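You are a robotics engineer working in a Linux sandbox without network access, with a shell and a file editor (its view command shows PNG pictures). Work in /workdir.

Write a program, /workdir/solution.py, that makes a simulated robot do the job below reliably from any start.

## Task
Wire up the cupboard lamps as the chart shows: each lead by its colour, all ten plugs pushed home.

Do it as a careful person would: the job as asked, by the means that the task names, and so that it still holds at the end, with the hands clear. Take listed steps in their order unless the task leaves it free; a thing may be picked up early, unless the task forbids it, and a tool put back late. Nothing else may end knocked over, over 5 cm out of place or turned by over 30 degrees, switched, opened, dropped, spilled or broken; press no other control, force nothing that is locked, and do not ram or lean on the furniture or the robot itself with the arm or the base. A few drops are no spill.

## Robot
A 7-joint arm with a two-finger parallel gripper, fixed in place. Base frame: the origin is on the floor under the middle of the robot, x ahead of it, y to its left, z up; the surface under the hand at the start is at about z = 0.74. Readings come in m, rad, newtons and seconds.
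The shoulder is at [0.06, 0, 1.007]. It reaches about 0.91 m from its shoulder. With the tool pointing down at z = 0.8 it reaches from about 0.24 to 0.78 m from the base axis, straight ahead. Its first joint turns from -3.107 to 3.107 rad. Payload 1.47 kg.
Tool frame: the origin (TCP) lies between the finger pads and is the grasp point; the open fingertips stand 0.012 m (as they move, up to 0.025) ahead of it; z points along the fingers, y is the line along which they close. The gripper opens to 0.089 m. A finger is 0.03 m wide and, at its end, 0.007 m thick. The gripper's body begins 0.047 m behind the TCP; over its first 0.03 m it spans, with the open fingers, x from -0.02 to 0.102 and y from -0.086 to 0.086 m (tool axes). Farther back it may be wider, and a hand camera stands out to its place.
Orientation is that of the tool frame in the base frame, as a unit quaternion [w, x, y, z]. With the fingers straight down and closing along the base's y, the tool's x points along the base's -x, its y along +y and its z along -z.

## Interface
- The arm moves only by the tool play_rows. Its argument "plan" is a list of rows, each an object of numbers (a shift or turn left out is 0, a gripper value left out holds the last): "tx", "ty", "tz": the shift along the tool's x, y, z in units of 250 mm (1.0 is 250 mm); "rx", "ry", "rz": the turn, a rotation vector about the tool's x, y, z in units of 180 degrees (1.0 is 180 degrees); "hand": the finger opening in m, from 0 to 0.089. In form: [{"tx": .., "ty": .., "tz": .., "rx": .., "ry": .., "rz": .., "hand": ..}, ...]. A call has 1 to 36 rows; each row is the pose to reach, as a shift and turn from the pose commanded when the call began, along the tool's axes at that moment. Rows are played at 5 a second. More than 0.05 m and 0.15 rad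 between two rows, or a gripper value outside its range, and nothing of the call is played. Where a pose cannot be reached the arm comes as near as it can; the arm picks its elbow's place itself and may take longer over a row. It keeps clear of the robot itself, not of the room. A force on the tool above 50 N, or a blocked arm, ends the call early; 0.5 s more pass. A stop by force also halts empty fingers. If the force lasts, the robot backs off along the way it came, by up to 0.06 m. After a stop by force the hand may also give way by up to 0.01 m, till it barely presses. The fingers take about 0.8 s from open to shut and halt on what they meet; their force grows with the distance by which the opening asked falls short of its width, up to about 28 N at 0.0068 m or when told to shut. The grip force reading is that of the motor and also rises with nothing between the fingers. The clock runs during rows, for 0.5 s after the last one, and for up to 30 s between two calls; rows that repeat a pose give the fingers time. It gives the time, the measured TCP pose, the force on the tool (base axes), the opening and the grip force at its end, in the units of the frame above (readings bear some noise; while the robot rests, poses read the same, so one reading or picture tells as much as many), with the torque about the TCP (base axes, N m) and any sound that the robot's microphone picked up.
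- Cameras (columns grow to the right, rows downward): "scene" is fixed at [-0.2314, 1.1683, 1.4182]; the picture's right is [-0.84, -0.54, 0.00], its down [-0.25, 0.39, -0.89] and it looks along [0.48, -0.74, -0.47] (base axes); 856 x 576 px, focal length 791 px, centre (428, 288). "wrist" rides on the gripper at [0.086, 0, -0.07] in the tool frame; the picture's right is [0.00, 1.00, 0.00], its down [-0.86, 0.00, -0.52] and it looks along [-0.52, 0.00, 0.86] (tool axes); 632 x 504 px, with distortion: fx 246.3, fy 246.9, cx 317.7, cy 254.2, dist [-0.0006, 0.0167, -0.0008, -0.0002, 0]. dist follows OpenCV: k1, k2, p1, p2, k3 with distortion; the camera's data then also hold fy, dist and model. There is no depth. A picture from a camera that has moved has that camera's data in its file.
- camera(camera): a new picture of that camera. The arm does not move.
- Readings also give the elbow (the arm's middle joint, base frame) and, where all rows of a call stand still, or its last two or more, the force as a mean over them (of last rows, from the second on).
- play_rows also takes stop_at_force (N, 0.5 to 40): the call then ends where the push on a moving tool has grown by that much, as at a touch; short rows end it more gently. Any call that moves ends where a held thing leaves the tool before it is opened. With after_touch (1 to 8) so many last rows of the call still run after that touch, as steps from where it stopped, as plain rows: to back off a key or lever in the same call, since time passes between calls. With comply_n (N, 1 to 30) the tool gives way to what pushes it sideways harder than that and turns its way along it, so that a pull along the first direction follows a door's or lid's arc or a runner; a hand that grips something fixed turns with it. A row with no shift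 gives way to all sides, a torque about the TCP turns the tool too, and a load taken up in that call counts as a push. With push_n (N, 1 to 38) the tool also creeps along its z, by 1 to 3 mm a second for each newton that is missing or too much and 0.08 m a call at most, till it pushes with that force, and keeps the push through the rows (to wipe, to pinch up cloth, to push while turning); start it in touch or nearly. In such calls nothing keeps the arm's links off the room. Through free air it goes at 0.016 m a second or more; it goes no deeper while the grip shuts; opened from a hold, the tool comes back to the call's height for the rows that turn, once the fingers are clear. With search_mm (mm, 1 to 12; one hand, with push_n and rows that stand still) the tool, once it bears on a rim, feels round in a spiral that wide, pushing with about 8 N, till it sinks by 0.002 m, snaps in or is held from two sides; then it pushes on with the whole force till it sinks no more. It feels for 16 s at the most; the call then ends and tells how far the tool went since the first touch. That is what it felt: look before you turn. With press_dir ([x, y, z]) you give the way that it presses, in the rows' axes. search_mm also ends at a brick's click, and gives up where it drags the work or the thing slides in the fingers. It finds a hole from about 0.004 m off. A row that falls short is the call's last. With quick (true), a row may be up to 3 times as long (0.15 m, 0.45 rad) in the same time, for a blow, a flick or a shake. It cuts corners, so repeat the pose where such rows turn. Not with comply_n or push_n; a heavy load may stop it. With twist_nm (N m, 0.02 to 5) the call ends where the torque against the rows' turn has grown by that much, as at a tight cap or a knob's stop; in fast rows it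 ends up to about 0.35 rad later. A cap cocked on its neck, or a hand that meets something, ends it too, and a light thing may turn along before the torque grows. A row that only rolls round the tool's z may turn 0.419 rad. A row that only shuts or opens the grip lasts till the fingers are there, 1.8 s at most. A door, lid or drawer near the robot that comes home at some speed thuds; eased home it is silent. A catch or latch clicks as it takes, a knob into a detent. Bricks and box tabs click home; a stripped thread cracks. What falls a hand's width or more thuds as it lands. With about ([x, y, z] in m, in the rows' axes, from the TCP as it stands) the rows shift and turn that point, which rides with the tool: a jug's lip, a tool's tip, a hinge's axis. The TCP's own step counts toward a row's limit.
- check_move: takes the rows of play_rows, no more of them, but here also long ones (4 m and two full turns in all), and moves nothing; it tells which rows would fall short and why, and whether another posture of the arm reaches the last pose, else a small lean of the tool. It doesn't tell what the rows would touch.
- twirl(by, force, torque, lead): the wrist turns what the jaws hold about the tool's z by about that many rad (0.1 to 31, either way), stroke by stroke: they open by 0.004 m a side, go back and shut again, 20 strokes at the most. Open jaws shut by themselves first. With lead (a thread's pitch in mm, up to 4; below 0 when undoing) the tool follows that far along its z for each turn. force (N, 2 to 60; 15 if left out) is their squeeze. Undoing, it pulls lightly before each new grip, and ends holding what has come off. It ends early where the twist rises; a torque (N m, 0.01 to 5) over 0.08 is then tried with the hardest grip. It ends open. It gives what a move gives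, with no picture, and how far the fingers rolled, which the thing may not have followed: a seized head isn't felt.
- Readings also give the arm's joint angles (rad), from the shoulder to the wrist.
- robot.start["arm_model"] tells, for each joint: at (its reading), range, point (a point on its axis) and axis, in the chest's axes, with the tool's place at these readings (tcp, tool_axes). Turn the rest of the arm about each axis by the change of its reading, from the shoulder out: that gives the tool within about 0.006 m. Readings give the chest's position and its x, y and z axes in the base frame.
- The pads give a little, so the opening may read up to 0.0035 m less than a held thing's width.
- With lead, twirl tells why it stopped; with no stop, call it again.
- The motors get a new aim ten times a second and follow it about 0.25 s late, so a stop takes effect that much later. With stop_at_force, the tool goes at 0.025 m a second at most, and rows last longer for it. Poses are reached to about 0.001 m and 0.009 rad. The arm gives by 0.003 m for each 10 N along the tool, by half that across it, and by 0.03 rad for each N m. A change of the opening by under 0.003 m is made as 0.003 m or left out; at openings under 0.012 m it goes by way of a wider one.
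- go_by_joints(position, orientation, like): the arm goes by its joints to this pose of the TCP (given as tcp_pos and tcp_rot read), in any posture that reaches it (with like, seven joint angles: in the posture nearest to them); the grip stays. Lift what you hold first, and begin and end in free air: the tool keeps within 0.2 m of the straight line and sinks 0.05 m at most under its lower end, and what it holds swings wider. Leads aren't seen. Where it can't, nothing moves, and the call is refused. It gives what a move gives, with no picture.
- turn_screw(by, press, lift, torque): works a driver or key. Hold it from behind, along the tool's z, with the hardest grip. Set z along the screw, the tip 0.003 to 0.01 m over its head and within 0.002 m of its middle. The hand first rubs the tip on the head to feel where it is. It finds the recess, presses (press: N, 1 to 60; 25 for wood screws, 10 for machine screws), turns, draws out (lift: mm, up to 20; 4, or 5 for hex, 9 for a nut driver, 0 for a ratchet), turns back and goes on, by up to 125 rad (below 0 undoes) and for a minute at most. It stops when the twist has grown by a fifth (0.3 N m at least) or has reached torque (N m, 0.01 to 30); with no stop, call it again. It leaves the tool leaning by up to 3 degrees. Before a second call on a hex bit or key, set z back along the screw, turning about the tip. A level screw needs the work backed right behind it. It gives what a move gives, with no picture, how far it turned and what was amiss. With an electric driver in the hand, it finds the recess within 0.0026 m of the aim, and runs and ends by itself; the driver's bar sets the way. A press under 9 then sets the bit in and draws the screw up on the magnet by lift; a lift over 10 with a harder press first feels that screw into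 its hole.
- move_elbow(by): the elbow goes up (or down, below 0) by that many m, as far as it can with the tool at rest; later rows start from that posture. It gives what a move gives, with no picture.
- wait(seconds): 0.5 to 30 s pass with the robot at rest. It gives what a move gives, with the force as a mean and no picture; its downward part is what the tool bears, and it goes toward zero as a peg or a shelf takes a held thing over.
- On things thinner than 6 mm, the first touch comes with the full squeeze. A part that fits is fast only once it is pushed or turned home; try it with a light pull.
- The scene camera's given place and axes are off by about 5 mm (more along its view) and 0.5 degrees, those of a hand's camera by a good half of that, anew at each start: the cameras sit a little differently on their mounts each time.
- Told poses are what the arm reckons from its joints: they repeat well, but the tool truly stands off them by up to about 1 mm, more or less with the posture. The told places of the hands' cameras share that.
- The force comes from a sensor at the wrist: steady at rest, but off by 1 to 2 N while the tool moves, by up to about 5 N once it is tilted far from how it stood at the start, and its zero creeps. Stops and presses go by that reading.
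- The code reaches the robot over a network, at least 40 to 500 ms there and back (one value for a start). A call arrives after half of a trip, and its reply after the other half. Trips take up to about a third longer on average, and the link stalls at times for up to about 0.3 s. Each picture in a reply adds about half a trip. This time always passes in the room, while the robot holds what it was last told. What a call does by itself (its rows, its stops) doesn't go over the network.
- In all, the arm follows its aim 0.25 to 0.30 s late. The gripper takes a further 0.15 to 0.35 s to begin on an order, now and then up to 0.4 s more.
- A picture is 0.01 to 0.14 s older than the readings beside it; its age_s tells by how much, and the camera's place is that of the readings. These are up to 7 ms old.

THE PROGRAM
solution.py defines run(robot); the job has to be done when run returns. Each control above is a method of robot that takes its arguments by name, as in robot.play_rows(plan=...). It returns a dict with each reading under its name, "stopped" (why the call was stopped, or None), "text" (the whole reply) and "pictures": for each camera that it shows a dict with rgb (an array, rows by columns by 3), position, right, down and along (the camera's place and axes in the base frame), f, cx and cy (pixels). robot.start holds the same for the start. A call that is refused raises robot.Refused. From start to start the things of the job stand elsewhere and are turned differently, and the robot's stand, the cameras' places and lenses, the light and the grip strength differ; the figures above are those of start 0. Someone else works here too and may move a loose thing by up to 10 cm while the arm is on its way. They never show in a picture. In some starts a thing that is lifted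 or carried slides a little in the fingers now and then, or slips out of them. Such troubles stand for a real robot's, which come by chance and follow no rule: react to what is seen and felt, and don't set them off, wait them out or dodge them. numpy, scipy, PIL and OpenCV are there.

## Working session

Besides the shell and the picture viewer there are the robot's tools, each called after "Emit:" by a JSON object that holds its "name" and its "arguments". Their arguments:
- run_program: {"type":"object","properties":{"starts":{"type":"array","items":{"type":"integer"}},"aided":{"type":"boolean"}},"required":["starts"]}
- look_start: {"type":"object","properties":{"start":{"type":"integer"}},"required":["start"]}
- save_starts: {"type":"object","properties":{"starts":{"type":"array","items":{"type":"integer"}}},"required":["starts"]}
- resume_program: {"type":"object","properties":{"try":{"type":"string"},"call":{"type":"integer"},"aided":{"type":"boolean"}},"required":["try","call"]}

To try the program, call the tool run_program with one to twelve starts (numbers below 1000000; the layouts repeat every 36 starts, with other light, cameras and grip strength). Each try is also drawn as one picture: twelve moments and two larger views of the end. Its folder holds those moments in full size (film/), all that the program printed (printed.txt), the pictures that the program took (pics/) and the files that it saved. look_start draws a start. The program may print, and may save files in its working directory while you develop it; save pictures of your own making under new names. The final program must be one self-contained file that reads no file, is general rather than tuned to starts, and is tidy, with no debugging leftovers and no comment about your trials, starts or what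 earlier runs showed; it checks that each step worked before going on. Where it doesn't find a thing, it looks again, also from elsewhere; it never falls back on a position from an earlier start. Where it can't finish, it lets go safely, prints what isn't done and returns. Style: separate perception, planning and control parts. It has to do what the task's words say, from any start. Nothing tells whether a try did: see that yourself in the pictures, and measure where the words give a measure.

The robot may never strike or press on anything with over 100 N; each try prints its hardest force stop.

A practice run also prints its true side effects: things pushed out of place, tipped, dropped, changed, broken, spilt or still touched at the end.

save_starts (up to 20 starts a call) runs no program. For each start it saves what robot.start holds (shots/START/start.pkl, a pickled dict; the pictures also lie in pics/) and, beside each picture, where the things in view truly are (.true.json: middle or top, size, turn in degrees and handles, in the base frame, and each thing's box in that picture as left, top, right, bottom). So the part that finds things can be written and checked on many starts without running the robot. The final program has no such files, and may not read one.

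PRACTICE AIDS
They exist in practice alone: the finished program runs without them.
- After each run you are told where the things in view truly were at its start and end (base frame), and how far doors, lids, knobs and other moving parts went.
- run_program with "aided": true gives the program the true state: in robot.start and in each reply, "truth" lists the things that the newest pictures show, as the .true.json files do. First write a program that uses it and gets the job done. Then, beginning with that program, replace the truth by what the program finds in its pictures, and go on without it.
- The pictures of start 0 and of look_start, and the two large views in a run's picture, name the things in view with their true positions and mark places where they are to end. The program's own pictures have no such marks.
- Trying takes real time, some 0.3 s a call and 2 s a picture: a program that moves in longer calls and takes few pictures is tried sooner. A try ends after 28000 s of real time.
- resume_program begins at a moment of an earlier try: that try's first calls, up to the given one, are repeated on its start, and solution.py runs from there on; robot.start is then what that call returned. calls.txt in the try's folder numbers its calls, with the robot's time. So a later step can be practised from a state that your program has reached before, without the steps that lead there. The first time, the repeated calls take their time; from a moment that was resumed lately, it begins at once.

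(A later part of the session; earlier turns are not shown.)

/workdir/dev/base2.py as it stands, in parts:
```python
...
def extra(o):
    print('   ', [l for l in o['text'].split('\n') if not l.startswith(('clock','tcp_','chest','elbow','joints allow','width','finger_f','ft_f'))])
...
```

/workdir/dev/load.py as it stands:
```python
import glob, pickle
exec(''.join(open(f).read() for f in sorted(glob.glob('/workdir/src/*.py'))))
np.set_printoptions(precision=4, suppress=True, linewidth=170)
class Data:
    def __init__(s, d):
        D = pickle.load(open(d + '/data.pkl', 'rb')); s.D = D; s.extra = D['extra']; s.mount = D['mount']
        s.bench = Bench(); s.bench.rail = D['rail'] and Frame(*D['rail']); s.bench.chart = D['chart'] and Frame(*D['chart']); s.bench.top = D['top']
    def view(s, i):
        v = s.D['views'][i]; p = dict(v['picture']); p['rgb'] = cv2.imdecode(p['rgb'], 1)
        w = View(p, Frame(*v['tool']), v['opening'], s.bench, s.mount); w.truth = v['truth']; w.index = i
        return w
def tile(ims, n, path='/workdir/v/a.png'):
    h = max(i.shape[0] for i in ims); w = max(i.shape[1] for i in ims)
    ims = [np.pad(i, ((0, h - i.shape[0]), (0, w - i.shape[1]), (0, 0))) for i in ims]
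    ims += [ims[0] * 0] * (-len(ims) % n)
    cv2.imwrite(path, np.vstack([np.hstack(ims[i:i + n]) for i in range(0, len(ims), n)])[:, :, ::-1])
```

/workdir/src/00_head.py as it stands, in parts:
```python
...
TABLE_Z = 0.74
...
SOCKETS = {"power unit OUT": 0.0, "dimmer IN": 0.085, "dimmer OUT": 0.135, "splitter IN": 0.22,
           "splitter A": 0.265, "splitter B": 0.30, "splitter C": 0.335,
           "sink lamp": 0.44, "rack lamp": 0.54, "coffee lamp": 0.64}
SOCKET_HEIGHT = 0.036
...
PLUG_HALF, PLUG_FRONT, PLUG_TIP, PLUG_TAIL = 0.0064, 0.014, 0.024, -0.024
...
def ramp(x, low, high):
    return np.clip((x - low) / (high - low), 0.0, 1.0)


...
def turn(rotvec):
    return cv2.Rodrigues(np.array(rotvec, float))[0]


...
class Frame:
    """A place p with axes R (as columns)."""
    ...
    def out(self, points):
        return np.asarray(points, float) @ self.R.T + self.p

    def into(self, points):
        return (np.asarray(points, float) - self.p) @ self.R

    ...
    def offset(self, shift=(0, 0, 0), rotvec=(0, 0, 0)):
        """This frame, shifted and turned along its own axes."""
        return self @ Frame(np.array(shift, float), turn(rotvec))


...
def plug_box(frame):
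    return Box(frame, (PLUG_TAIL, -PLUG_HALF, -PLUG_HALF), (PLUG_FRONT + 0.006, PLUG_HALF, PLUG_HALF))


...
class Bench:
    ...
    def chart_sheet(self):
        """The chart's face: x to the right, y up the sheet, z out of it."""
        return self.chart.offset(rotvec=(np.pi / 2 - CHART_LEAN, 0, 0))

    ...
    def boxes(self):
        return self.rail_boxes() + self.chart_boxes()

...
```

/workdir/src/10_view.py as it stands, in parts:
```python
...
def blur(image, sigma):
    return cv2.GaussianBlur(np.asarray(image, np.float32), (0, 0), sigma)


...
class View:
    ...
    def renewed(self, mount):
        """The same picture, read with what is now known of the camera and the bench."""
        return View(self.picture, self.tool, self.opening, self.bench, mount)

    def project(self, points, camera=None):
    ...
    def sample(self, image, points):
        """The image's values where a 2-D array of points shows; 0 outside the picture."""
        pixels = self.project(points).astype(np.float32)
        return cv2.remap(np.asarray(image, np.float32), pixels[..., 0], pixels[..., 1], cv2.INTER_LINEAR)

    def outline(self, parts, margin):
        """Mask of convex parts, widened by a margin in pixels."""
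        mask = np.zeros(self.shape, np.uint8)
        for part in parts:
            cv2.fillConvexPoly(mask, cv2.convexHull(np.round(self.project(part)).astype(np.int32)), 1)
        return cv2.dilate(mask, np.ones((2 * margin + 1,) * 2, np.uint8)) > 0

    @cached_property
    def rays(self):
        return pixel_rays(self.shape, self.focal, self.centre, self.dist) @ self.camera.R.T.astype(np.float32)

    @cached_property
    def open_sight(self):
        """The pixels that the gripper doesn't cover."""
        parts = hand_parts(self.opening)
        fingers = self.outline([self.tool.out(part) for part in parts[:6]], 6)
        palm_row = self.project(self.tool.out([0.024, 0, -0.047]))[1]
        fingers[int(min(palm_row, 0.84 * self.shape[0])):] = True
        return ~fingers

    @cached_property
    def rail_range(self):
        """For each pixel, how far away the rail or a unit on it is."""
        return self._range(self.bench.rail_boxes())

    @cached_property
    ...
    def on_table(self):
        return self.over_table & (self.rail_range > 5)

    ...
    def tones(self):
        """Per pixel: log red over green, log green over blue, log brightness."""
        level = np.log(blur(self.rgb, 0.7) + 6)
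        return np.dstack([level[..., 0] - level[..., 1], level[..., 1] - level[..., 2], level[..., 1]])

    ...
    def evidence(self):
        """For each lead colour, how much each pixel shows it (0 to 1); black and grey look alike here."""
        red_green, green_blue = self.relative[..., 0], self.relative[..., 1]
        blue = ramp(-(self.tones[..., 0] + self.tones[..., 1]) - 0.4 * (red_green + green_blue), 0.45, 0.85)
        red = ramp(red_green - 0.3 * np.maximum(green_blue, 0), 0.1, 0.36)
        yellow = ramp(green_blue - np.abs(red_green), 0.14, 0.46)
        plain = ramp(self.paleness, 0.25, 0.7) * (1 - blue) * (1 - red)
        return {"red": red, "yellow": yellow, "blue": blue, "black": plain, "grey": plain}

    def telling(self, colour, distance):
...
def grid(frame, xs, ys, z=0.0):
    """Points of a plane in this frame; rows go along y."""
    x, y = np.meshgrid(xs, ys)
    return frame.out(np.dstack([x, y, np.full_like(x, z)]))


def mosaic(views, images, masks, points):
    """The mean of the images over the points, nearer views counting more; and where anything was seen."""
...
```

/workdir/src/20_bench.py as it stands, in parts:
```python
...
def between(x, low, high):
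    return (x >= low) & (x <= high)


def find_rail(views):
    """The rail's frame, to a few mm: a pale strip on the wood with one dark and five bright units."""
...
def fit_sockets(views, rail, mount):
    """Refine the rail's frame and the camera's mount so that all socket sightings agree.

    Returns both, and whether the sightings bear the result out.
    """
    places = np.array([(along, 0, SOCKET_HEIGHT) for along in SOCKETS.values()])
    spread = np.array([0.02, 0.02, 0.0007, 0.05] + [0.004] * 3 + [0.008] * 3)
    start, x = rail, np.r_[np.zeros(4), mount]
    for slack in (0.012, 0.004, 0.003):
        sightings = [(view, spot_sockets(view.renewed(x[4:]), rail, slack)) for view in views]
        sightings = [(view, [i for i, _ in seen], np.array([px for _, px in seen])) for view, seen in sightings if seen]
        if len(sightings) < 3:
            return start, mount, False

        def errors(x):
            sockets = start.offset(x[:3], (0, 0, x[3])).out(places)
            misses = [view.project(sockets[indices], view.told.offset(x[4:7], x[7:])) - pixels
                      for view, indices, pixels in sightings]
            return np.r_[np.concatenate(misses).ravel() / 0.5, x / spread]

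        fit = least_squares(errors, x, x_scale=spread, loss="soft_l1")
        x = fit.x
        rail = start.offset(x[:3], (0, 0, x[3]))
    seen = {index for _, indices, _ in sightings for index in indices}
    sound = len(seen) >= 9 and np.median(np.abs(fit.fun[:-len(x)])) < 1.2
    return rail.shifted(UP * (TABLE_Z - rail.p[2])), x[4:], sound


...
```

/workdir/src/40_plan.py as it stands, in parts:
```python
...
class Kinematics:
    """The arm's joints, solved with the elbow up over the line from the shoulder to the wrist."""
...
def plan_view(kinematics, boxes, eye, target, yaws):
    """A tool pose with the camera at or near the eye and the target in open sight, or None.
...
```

View /workdir/v/a.png

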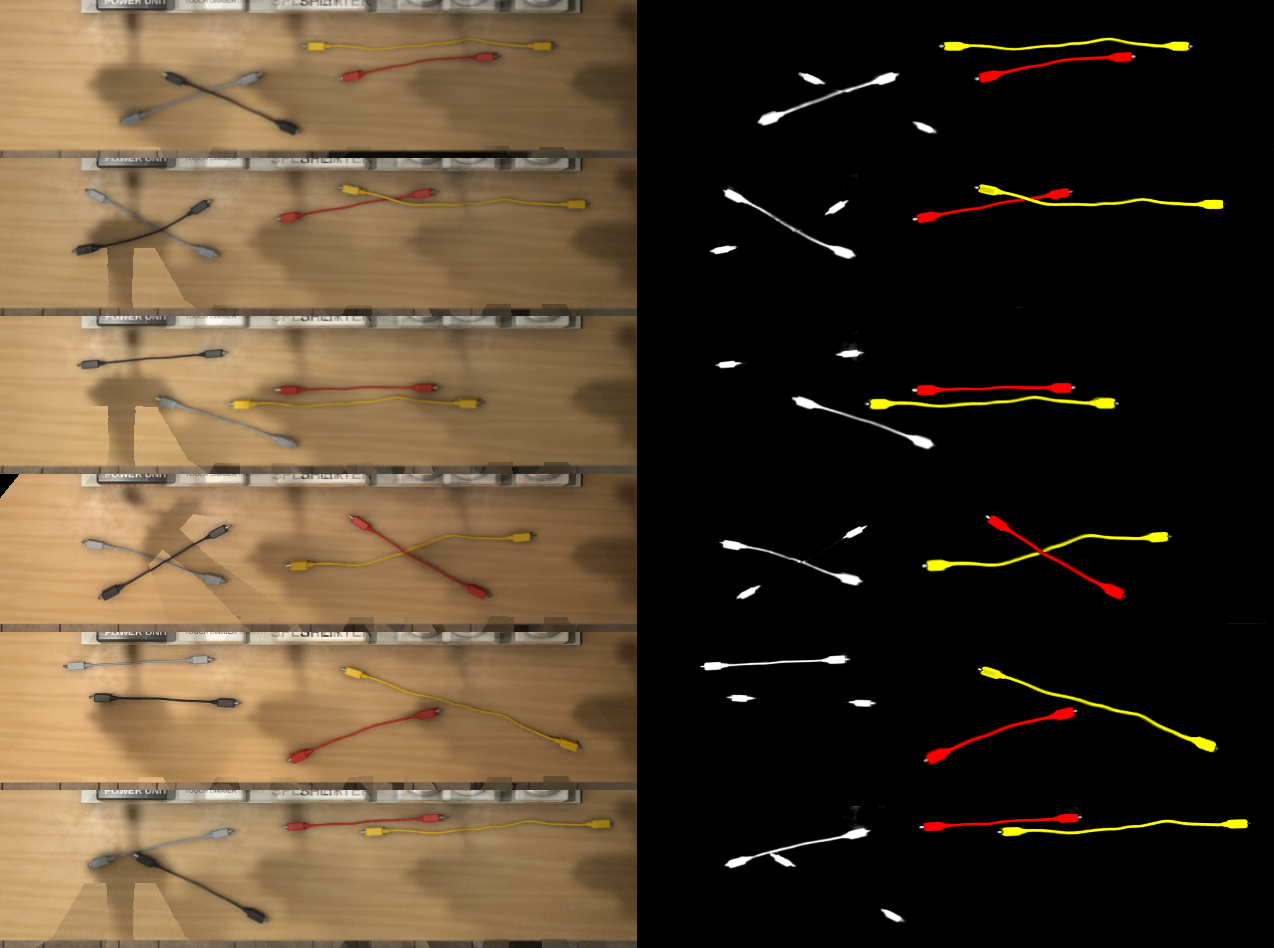

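```bash
cd /workdir && cat > /tmp/a.py <<'E'
exec(open('/workdir/dev/load.py').read())
ims=[]
for s in (0,1,5,11,21,27):
    D=Data(f'/workdir/runs/010_start{s}'); b=D.bench
    r0=find_rail([D.view(i).renewed(np.zeros(6)) for i in range(3)])
    r,m,ok=fit_sockets([D.view(k) for k in range(3,9)],r0,np.zeros(6))
    print(s,r.p,b.rail.p,m,D.mount)
    for name,c,idx in D.extra['close']:
        if name[:2] in('bl','gr') and name[:4]!='blue':
            for i in idx[:3:2]:
                v=D.view(i); u=v.project(c).astype(int)
                x,y=np.clip(u[0],55,577),np.clip(u[1],55,449)
                cr=lambda a:a[y-53:y+53,x-53:x+53]
                L=v.tones[...,2]
                dk=cv2.morphologyEx(L,cv2.MORPH_CLOSE,np.ones((41,41),np.uint8))-L
                g=lambda a:np.dstack([(np.clip(cr(a),0,1)*255).astype(np.uint8)]*3)
                ims.append(np.hstack([cr(v.rgb),g(v.paleness),g(dk/1.2)]))
print(len(ims))
tile(ims,4)
E
python3 /tmp/a.py
```

```text
0 [0.4317 0.4927 0.74  ] [0.4293 0.4912 0.74  ] [-0.0002  0.002  -0.0042 -0.0059 -0.0002  0.0007] [ 0.0023 -0.0009 -0.0039 -0.0079 -0.0054 -0.001 ]
1 [0.53   0.5409 0.74  ] [0.53   0.5407 0.74  ] [ 0.0007 -0.0001  0.0005 -0.0022  0.0014  0.001 ] [ 0.0011 -0.0003  0.0006 -0.0031 -0.0016  0.0019]
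5 [0.6298 0.4912 0.74  ] [0.6297 0.4912 0.74  ] [-0.0004 -0.0003 -0.0004  0.0004 -0.0001  0.0001] [-0.0003 -0.0007  0.0003  0.0009 -0.0003  0.0003]
11 [0.5794 0.5413 0.74  ] [0.5795 0.5412 0.74  ] [-0.0006  0.0018 -0.004   0.0036 -0.0006  0.0071] [-0.0005  0.0017 -0.0039  0.0032 -0.001   0.0075]
21 [0.5295 0.491  0.74  ] [0.5294 0.491  0.74  ] [-0.0005  0.0009  0.001  -0.0031  0.0028 -0.0045] [-0.0002  0.001   0.0007 -0.0035  0.0005 -0.004 ]
27 [0.4798 0.5908 0.74  ] [0.4796 0.5906 0.74  ] [ 0.0021 -0.0011  0.0001  0.0027 -0.0017 -0.001 ] [ 0.0021 -0.0018  0.0009  0.0012 -0.0025  0.0002]
22
```

View /workdir/v/a.png

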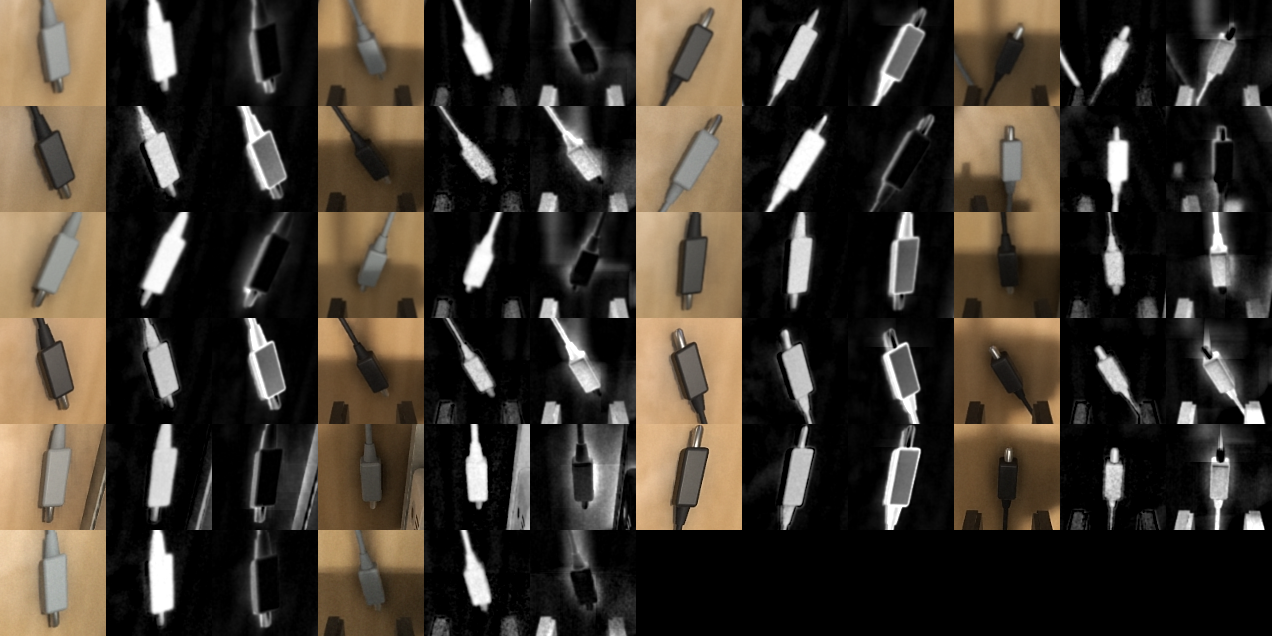

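```bash
cd /workdir && cat > /tmp/a.py <<'E'
exec(open('/workdir/dev/load.py').read())
D=Data(f'/workdir/runs/010_start0'); b=D.bench
r0=find_rail([D.view(i).renewed(np.zeros(6)) for i in range(3)]); print(r0.p, b.rail.into(r0.out([0.6,0,0])))
_s=spot_sockets
def spot_sockets(v,r,sl):
    o=_s(v,r,sl); print(sl,[(i,np.round(px-v.project(r.out([list(SOCKETS.values())[i],0,SOCKET_HEIGHT])),1).tolist()) for i,px in o]); return o
r,m,ok=fit_sockets([D.view(k) for k in range(3,9)],r0,np.zeros(6)); print(r.p,m,ok)
E
python3 /tmp/a.py
```

```text
[0.4361 0.4913 0.74  ] [0.5999 0.0063 0.    ]
0.012 []
0.012 []
0.012 []
0.012 [(8, [12.0, -3.7])]
0.012 [(4, [11.2, -4.9]), (5, [14.4, -3.3]), (6, [19.0, -0.4])]
0.012 [(1, [14.4, -3.6]), (2, [21.4, 0.3])]
0.004 []
0.004 []
0.004 []
0.004 [(8, [-0.0, 0.2])]
0.004 [(3, [0.2, -0.4]), (4, [-0.3, -0.4]), (5, [0.2, -0.0]), (6, [0.1, 0.3])]
0.004 [(1, [0.1, 0.1]), (2, [-0.2, -0.1])]
0.003 []
0.003 []
0.003 []
0.003 [(8, [-0.0, 0.2])]
0.003 [(3, [0.1, -0.2]), (4, [-0.3, -0.2]), (5, [0.2, -0.0]), (6, [0.2, 0.2])]
0.003 [(1, [0.1, 0.1]), (2, [-0.2, -0.2])]
[0.4317 0.4927 0.74  ] [-0.0002  0.002  -0.0042 -0.0059 -0.0002  0.0007] False
```

```bash
cd /workdir && python3 - <<'E'
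p='src/20_bench.py'; s=open(p).read()
s=s.replace("for slack in (0.012, 0.004, 0.003):","for slack in (0.016, 0.014, 0.004):")
s=s.replace("""    seen = {index for _, indices, _ in sightings for index in indices}
    sound = len(seen) >= 9 and np.median(np.abs(fit.fun[:-len(x)])) < 1.2
""","""    seen = {index for _, indices, _ in sightings for index in indices}
    sound = len(seen) >= 6 and len(sightings) > 0.7 * len(views) and np.median(np.abs(fit.fun[:-len(x)])) < 1.2
""")
open(p,'w').write(s)
p='src/10_view.py'; s=open(p).read()
s=s.replace('''    @cached_property
    def evidence(self):
        """For each lead colour, how much each pixel shows it (0 to 1); black and grey look alike here."""
''','''    @cached_property
    def darkness(self):
        """How much darker each pixel is than its surroundings, for things no wider than a plug."""
        size = 2 * int(0.013 * self.focal[0] / max(self.camera.p[2] - TABLE_Z, 0.1)) + 1
        level = np.ascontiguousarray(self.tones[..., 2])
        return cv2.morphologyEx(level, cv2.MORPH_BLACKHAT, cv2.getStructuringElement(cv2.MORPH_ELLIPSE, (size, size)))

    @cached_property
    def evidence(self):
        """For each lead colour, how much each pixel shows it (0 to 1); grey counts as black too."""
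''')
s=s.replace('''        plain = ramp(self.paleness, 0.25, 0.7) * (1 - blue) * (1 - red)
        return {"red": red, "yellow": yellow, "blue": blue, "black": plain, "grey": plain}
''','''        plain = (1 - blue) * (1 - red) * (1 - yellow)
        grey = ramp(self.paleness, 0.25, 0.7) * plain
        black = np.maximum(grey, ramp(self.darkness, 0.35, 0.8) * plain)
        return {"red": red, "yellow": yellow, "blue": blue, "black": black, "grey": grey}
''')
open(p,'w').write(s)
E
cat > src/30_plugs.py <<'E'
# ======================================================================================
# Perception: plugs and cords
# ======================================================================================

@dataclass
class Plug:
    colour: str
    frame: Frame
    match: float  # how well the pictures agree with it, 0 to 1


def round_part(*rings):
    """Corners of a round part along the plug's axis, from (x, radius) pairs."""
    angles = np.linspace(0, 2 * np.pi, 10, endpoint=False)
    return np.array([(x, radius * np.cos(a), radius * np.sin(a)) for x, radius in rings for a in angles])


PLUG_BODY = np.array(list(product((-PLUG_FRONT, PLUG_FRONT), *[(-PLUG_HALF, PLUG_HALF)] * 2)))
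PLUG_BOOT = round_part((-PLUG_FRONT, 0.0042), (PLUG_TAIL, 0.0028))
PLUG_BARREL = round_part((PLUG_FRONT, 0.00275), (PLUG_TIP, 0.00275))
CORD_ROOT = round_part((PLUG_TAIL, 0.003), (PLUG_TAIL - 0.012, 0.007))


def hull_distance(corners, pixels):
    """Signed distance of pixels from the convex hull of projected corners."""
    hull = corners[cv2.convexHull(corners.astype(np.float32), returnPoints=False)[:, 0]]
    edges = np.roll(hull, -1, axis=0) - hull
    normals = edges[:, ::-1] * [1, -1] / (np.linalg.norm(edges, axis=1, keepdims=True) + 1e-9)
    return (pixels @ normals.T - (hull * normals).sum(axis=1)).max(axis=1)


def plug_distance(view, frame, pixels, parts=(PLUG_BODY, PLUG_BOOT)):
    return np.min([hull_distance(view.project(frame.out(part)), pixels) for part in parts], axis=0)


def pixels_around(view, frame, margin):
    """The pixels (x, y) of the picture in a box round the plug."""
    corners = view.project(frame.out(np.r_[PLUG_BODY, PLUG_BARREL, CORD_ROOT]))
    low = np.clip(corners.min(axis=0) - margin, 0, view.shape[::-1]).astype(int)
    high = np.clip(corners.max(axis=0) + margin, 0, view.shape[::-1]).astype(int)
    return np.mgrid[low[0]:high[0], low[1]:high[1]].reshape(2, -1).T


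def outline_samples(view, colour, frame, band):
    """The telling pixels within a band (m) of the plug's outline, and the evidence in them."""
    distance = np.linalg.norm(frame.p - view.camera.p)
    width = band * view.focal[0] / distance
    pixels = pixels_around(view, frame, width)
    if len(pixels):
        gap = plug_distance(view, frame, pixels)
        vague = (plug_distance(view, frame, pixels, (PLUG_BARREL, CORD_ROOT)) < 1.5) & (gap > -1.5)
        telling = view.telling(colour, distance)[pixels[:, 1], pixels[:, 0]]
        pixels = pixels[(np.abs(gap) < width) & ~vague & telling]
    return pixels, view.evidence[colour][pixels[:, 1], pixels[:, 0]]


def fit_plug(views, colour, guess, spread=(0.01, 0.01, 0.003, 0.06, 0.1, 0.4)):
    """Fit a plug's outline in all views; `spread` is how far the guess may be off along and about its axes."""
    spread = np.r_[spread, 0.4]
    x = np.zeros(7)  # shift, turn, and how many pixels the outline looks too wide
    for band, softness in ((0.007, 3.0), (0.005, 1.5), (0.003, 1.2)):
        samples = [(view, *outline_samples(view, colour, guess.offset(x[:3], x[3:6]), band)) for view in views]
        samples = [sample for sample in samples if len(sample[1]) > 30]
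        if not samples:
            return Plug(colour, guess, 0.0)

        def errors(x):
            frame = guess.offset(x[:3], x[3:6])
            misses = [0.5 - 0.5 * np.tanh((plug_distance(view, frame, pixels) - x[6]) / softness) - seen
                      for view, pixels, seen in samples]
            return np.r_[np.concatenate(misses), 0.5 * x / spread]

        x = least_squares(lambda u: errors(u * spread), x / spread, xtol=1e-3, ftol=1e-3, max_nfev=20).x * spread
    frame = guess.offset(x[:3], x[3:6])
    return Plug(colour, frame, agreement(views, colour, frame))


def mean_over(views, images, masks, frame, xs, ys, z=0.0):
    """The mean of the images on a patch of the plug's frame, or nan where too little of it shows."""
    values, seen = mosaic(views, images, masks, grid(frame, xs, ys, z))
    return float(values[seen].mean()) if seen.mean() > 0.3 else np.nan


def agreement(views, colour, frame):
    """How much of the plug's body shows its colour, less what spills out at its sides."""
    inside, outside = [], []
    for view in views:
        pixels = pixels_around(view, frame, 8)
        distance = np.linalg.norm(frame.p - view.camera.p)
        pixels = pixels[view.telling(colour, distance)[pixels[:, 1], pixels[:, 0]]]
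        if len(pixels):
            gap = plug_distance(view, frame, pixels) * distance / view.focal[0]
            seen = view.evidence[colour][pixels[:, 1], pixels[:, 0]]
            inside.extend(seen[gap < -0.001])
            outside.extend(seen[between(gap, 0.0015, 0.004)])
    return float(np.mean(inside) - np.mean(outside)) if len(inside) > 40 and len(outside) > 20 else 0.0


def shade_of(views, frame):
    """Black or grey, by how dark the plug's body and boot are."""
    images, masks = [view.darkness for view in views], [view.on_table for view in views]
    body = mean_over(views, images, masks, frame, np.linspace(-0.012, 0.012, 9), np.linspace(-0.005, 0.005, 5))
    boot = mean_over(views, images, masks, frame, np.linspace(-0.024, -0.016, 5), np.linspace(-0.001, 0.001, 3))
    return "black" if np.nan_to_num(body, nan=boot) + np.nan_to_num(boot, nan=body) > 0.9 else "grey"


def cord_follows(views, colour, frame):
    """How surely a cord of this colour leaves the plug's tail, -1 to 1; below 0 it leaves at the front."""
    images = [view.evidence[colour] for view in views]
    masks = [view.telling(colour, np.linalg.norm(frame.p - view.camera.p)) for view in views]

    def unbroken(way):
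        points = grid(frame, way * np.linspace(0.016, 0.04, 17), np.linspace(-0.005, 0.005, 11), -0.001)
        values, seen = mosaic(views, images, masks, points)
        across = np.where(seen.all(axis=0), values[..., 0].max(axis=0), 0.5)
        return np.minimum.accumulate(np.minimum(1.5 * across, 1)).mean()

    return unbroken(-1) - unbroken(1)


def identify_plug(views, colour, guess):
    """Fit a plug near the guess, either way round, and tell black from grey."""
    fits = [fit_plug(views, colour, frame) for frame in (guess, guess.offset(rotvec=(0, 0, np.pi)))]
    plug = max(fits, key=lambda fit: fit.match + 0.3 * cord_follows(views, colour, fit.frame))
    if colour in ("black", "grey"):
        shade = shade_of(views, plug.frame)
        if shade != colour:
            return fit_plug(views, shade, plug.frame)
    return plug


class TableMap:
    """The evidence of each colour, seen from above, over a patch of the table."""

    STEP = 0.0015

    def __init__(self, views, frame, x_span, y_span, height):
        self.views, self.frame = views, frame
        self.xs, self.ys = np.arange(*x_span, self.STEP), np.arange(*y_span, self.STEP)
        self.points = grid(frame, self.xs, self.ys, height)
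        self.layers = {}
        for colour in ("black", "red", "yellow", "blue"):
            masks = [view.telling(colour, 9 * view.on_table.any() and 4) for view in views]
            self.layers[colour] = mosaic(views, [view.evidence[colour] for view in views], masks, self.points)[0][..., 0]

    def plug_guesses(self, colour):
        """Frames of the blobs that have a plug's size, best first."""
        offsets = np.arange(-14, 15) * self.STEP
        x, y = np.meshgrid(offsets, offsets)
        angles = np.radians(np.arange(0, 180, 10))
        scores = []
        for angle in angles:
            along, across = np.abs(x * np.cos(angle) + y * np.sin(angle)), np.abs(y * np.cos(angle) - x * np.sin(angle))
            body, beside = (along < 0.014) & (across < 0.0055), (along < 0.018) & between(across, 0.0085, 0.012)
            kernel = body / body.sum() - 0.6 * beside / beside.sum()
            scores.append(cv2.filter2D(self.layers[colour], -1, kernel.astype(np.float32)))
        best, turned = np.max(scores, axis=0), np.argmax(scores, axis=0)
        best = best + 0.02 * blur(best, 3)
        peaks = np.argwhere((best == maximum_filter(best, 11)) & (best > 0.52))
        peaks = sorted(map(tuple, peaks), key=lambda peak: -best[peak])
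        return [Frame(np.r_[self.points[peak][:2], TABLE_Z + PLUG_HALF], self.frame.R @ turn([0, 0, angles[turned[peak]]]))
                for peak in peaks]


def find_plugs(table_map, colours=("black", "red", "yellow", "blue")):
    """The loose plugs on the map."""
    plugs = []
    for colour in colours:
        for guess in table_map.plug_guesses(colour)[:8]:
            views = sorted(table_map.views, key=lambda view: np.linalg.norm(view.camera.p - guess.p))[:3]
            plug = identify_plug(views, colour, guess)
            if plug.match > 0.45:
                plugs.append(plug)
    distinct = []
    for plug in sorted(plugs, key=lambda plug: -plug.match):
        if all(plug_box(other.frame).distance(plug.frame.p) > 0.002 for other in distinct):
            distinct.append(plug)
    return distinct


E
sed -i 's/view.telling(colour, 9 \* view.on_table.any() and 4)/view.telling(colour, 5)/' src/30_plugs.py
cat > /tmp/a.py <<'E'
exec(open('/workdir/dev/load.py').read())
import time
def ypr(f): return np.degrees(Rotation.from_matrix(f.R).as_euler('ZYX')).round(1)
for s in (0,1,5,11,21,27):
    D=Data(f'/workdir/runs/010_start{s}'); b=D.bench; n=D.extra['n_survey']
    T={(t['name'],tuple(np.round(t['centre'],2))):t for v in D.D['views'] for t in (v['truth'] or []) if t['name'].endswith('plug')}
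    t0=time.time()
    vs=[D.view(i) for i in range(n-4,n)]
    M=TableMap(vs,b.rail,(-0.28,0.88),(-0.24,0.0),0.008)
    P=find_plugs(M); print('start',s,len(P),'t',round(time.time()-t0,1))
    for p in P:
        t=min(T.values(),key=lambda t:np.linalg.norm(t['centre']-p.frame.p))
        line=f"  {p.colour:6s} {t['name'][:6]} m{p.match:.2f} err {((p.frame.p-t['centre'])@p.frame.R*1000).round(1)} {ypr(p.frame)} cf {cord_follows(vs,p.colour,p.frame):.2f}"
        for name,c,idx in D.extra['close']:
            if np.linalg.norm(c-p.frame.p)<0.01:
                cv=[D.view(i) for i in idx]
                q=identify_plug(cv,p.colour,Frame(np.r_[p.frame.p[:2],TABLE_Z+PLUG_HALF],turn([0,0,np.radians(ypr(p.frame)[0])])))
                line+=f" | {q.colour[:3]} m{q.match:.2f} {((q.frame.p-t['centre'])@q.frame.R*1000).round(1)} {ypr(q.frame)} tilt {t.get('tilt')}"
        print(line)
E
python3 /tmp/a.py
```

```text
start 0 8 t 2.5
  red    red pl m0.95 err [-1.4 -0.8  0.6] [-87.6  -0.2  -1.3] cf 0.91 | red m0.95 [-0.9 -0.6 -0.4] [-87.1   0.8  -0.9] tilt 90
  red    red pl m0.93 err [0.3 0.4 0.8] [102.7   0.9  -1. ] cf 0.91
  yellow yellow m0.93 err [-1.  -0.6  0.2] [-91.3   5.3   0.1] cf 0.87 | yel m0.93 [-0.7 -0.4 -1.1] [-90.5   1.1  -1.9] tilt 90
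  yellow yellow m0.92 err [-0.1  0.   0.7] [90.6  0.4 -2.4] cf 0.92 | yel m0.95 [ 0.1 -0.2  0.5] [89.9  0.4  0.8] tilt 90
  grey   grey p m0.87 err [-0.1  0.4 -0.7] [113.3  10.1   5.2] cf 0.62
  grey   grey p m0.86 err [-1.7  0.   1.1] [-72.1  -4.4   3.5] cf 0.68 | gre m0.90 [-0.6  0.3  1.2] [-70.5   0.    1.8] tilt 90
  black  black  m0.86 err [-0.   0.4 -3.8] [67.7  0.2  9.3] cf 0.71 | bla m0.88 [-0.1 -0.1 -1.9] [67.1  2.5 -0.3] tilt 88
  black  black  m0.84 err [-0.1 -0.8 -1.8] [-114.     1.4   -5.3] cf 0.76
start 1 8 t 2.3
  red    red pl m0.93 err [-0.2 -0.3  0.5] [-80.    0.7  -0.1] cf 0.91 | red m0.95 [ 0.2 -0.4 -0.4] [-80.1   0.8  -1.8] tilt 90
  red    red pl m0.93 err [-0.5 -0.1  1.3] [99.4 -4.2 -0.7] cf 0.92 | red m0.96 [-0.2 -0.1  0.6] [100.2   0.5  -0.6] tilt 90
  yellow yellow m0.92 err [-0.2 -0.5  1.8] [-90.2  -0.9   0.8] cf 0.90 | yel m0.93 [ 0.2 -0.6 -0.5] [-89.3   1.   -2. ] tilt 90
  yellow yellow m0.90 err [-0.2  0.1  2.1] [78.5 -6.4  4.9] cf 0.91
  black  black  m0.89 err [-1.  -0.3 -0.9] [100.7   1.8   3.8] cf 0.66
  black  black  m0.85 err [ 1.4  0.  -1.6] [-59.6   3.3  -1.6] cf 0.73 | bla m0.91 [ 0.9 -0.1 -1.8] [-58.1   1.2  -2.3] tilt 90
  grey   grey p m0.84 err [-1.7 -0.1  2.3] [66.4  6.  18.9] cf 0.68 | gre m0.87 [-0.5 -1.7  3.5] [62.1 -0.4 -2. ] tilt 90
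  grey   grey p m0.82 err [0.1 0.5 2.6] [-104.9  -10.5   -2.8] cf 0.74
start 5 8 t 2.4
  red    red pl m0.93 err [-0.5  0.6  0.1] [-89.   -0.1   0.3] cf 0.91 | red m0.95 [-0.2  0.3 -0.3] [-88.9  -0.1   0.4] tilt 90
  red    red pl m0.92 err [-0.9  0.2 -0.3] [90.4 -4.5  1. ] cf 0.92
  yellow yellow m0.92 err [-1.2  0.3  0.4] [92.3  2.3  3.5] cf 0.93
  yellow yellow m0.91 err [-0.4  0.3  0.5] [-90.   -0.9  -1.4] cf 0.93
  black  black  m0.90 err [-0.7 -0.4 -1.5] [95.2  1.1  1.3] cf 0.72
  black  black  m0.85 err [ 0.4  0.2 -2.2] [-85.9   1.8   0.9] cf 0.75 | bla m0.90 [ 0.7  0.5 -0.7] [-84.9  -0.6   1.7] tilt 90
  grey   grey p m0.84 err [-1.1  0.4  1.5] [-107.9   -2.7   -1. ] cf 0.78 | gre m0.89 [-0.2  0.1  1.8] [-108.8   -3.4   -1.8] tilt 90
  grey   grey p m0.83 err [-0.2 -0.   4.1] [73.2 -3.6 10.9] cf 0.63
start 11 8 t 2.0
  yellow yellow m0.95 err [ 0.6  0.2 -0.7] [-85.2  -3.7  -0.5] cf 0.94
  red    red pl m0.94 err [-0.4 -0.4 -0.1] [57.9  1.8  1. ] cf 0.92
  yellow yellow m0.94 err [-0.5 -0.2  0. ] [96.1  5.1  4.2] cf 0.89 | yel m0.95 [-0.1 -0.4  1. ] [93.1  0.1 -3.2] tilt 90
  red    red pl m0.94 err [-0.1  0.9  0.2] [-112.7   -4.     7.4] cf 0.87 | red m0.96 [ 0.3  0.4 -0.2] [-114.8    1.1    0.8] tilt 90
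  black  black  m0.91 err [-0.7  0.3 -1.3] [118.1   2.2   2. ] cf 0.68 | bla m0.90 [-0.5  0.5 -0.8] [117.6   0.4   2.3] tilt 90
  grey   grey p m0.86 err [-0.1  0.5  1. ] [84.3  9.2 10.4] cf 0.69
  black  black  m0.85 err [ 0.2  0.4 -2.5] [-64.    3.4   1.1] cf 0.70 | bla m0.91 [ 0.3  0.3 -1.4] [-63.2   0.4  -1.8] tilt 90
  grey   grey p m0.81 err [-0.2 -0.5  2. ] [-97.1 -14.5  -7.2] cf 0.72
start 21 8 t 2.1
  red    red pl m0.94 err [-0.4  0.6  1.5] [-77.    1.6   0.3] cf 0.90 | red m0.96 [0.2 0.3 0.1] [-76.4   0.5   0.3] tilt 90
  red    red pl m0.94 err [-0.6 -0.2  1.2] [111.7  -2.5   1.1] cf 0.88 | red m0.96 [-0.5  0.2  0. ] [113.1   0.6  -0.1] tilt 90
  yellow yellow m0.92 err [-0.4 -0.7  0.2] [-108.2   -0.3    2.9] cf 0.83 | yel m0.94 [-0.5 -0.3  0.3] [-108.1    2.    -0. ] tilt 90
  yellow yellow m0.92 err [-0.7 -0.1  1.2] [73.1  0.8  3.1] cf 0.91
  black  black  m0.91 err [ 0.7  0.1 -0.4] [-92.8   0.8  -4.7] cf 0.67
  black  black  m0.90 err [-0.2  0.7 -0.5] [87.9  2.4  5.4] cf 0.66 | bla m0.92 [-0.3  0.7  0. ] [87.6 -0.7  1.5] tilt 90
  grey   grey p m0.89 err [ 0.8 -0.1  5.2] [92.9 -7.9 -0.6] cf 0.80
  grey   grey p m0.83 err [-0.3  0.2  4. ] [-86.4  -2.6   7.4] cf 0.71 | gre m0.85 [ 0.4 -0.5  2.8] [-87.1  -4.   -1.3] tilt 90
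start 27 8 t 2.2
  yellow yellow m0.95 err [ 0.7 -1.4 -1.2] [-87.9  -3.9   2.1] cf 0.88 | yel m0.92 [ 0.6 -0.9 -1.1] [-88.1   0.6  -1. ] tilt 90
  red    red pl m0.93 err [-0.8  1.   0.3] [93.2 -4.4 -3.4] cf 0.91 | red m0.96 [-0.5  0.5 -0.4] [93.7  0.5 -1. ] tilt 90
  red    red pl m0.93 err [ 0.8 -0.5  1.9] [-86.   -9.5   0.5] cf 0.90 | red m0.95 [ 0.3 -0.1 -0.9] [-86.6   1.9  -1.6] tilt 90
  yellow yellow m0.92 err [-1.1  0.5  0.3] [92.   5.6 -2.2] cf 0.91
  black  black  m0.89 err [ 0.5 -0.5 -1.2] [-118.7    1.9   -4. ] cf 0.72
  grey   grey p m0.89 err [-0.6  0.5  1.3] [108.7   8.6   6. ] cf 0.64
  grey   grey p m0.85 err [-0.2 -0.3  3.2] [-76.3 -15.3   3.1] cf 0.57 | gre m0.87 [0.2 0.1 2. ] [-76.8  -4.6   3.2] tilt 90
  black  black  m0.81 err [ 0.2  0.  -3.1] [62.6 -0.3  9.5] cf 0.18
```

```bash
cd /workdir && cat > /tmp/a.py <<'E'
exec(open('/workdir/dev/load.py').read())
ims=[]
for s in (0,1,27):
    D=Data(f'/workdir/runs/010_start{s}'); b=D.bench; n=D.extra['n_survey']
    v=D.view(n); sh=b.chart_sheet(); print(sh.into(v.camera.p))
    ims.append(v.sample(v.rgb,grid(sh,np.arange(-0.21,0.211,0.001),np.arange(0.3,-0.01,-0.001))).astype(np.uint8))
    k=Kinematics(pickle.load(open(f'/workdir/shots/{s}/start.pkl','rb')))
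tile(ims,3)
for s in (0,1,5,11,21,27):
    D=Data(f'/workdir/runs/010_start{s}'); b=D.bench; sh=b.chart_sheet()
    print(s,[plan_view(k,b.boxes(),sh.out([0,y,z]),sh.out([0,0.17,0]),[0]) is not None for y,z in ((0.15,0.33),(0.2,0.3),(0.25,0.28),(0.3,0.25),(0.2,0.24))])
E
python3 /tmp/a.py
```

```text
[0.0024 0.1519 0.3322]
[0.0009 0.1496 0.329 ]
[0.0015 0.1516 0.3281]
0 [True, True, True, True, True]
1 [True, True, True, True, True]
5 [True, True, True, True, True]
11 [True, True, True, True, True]
21 [False, True, False, True, False]
27 [True, True, True, True, True]
```

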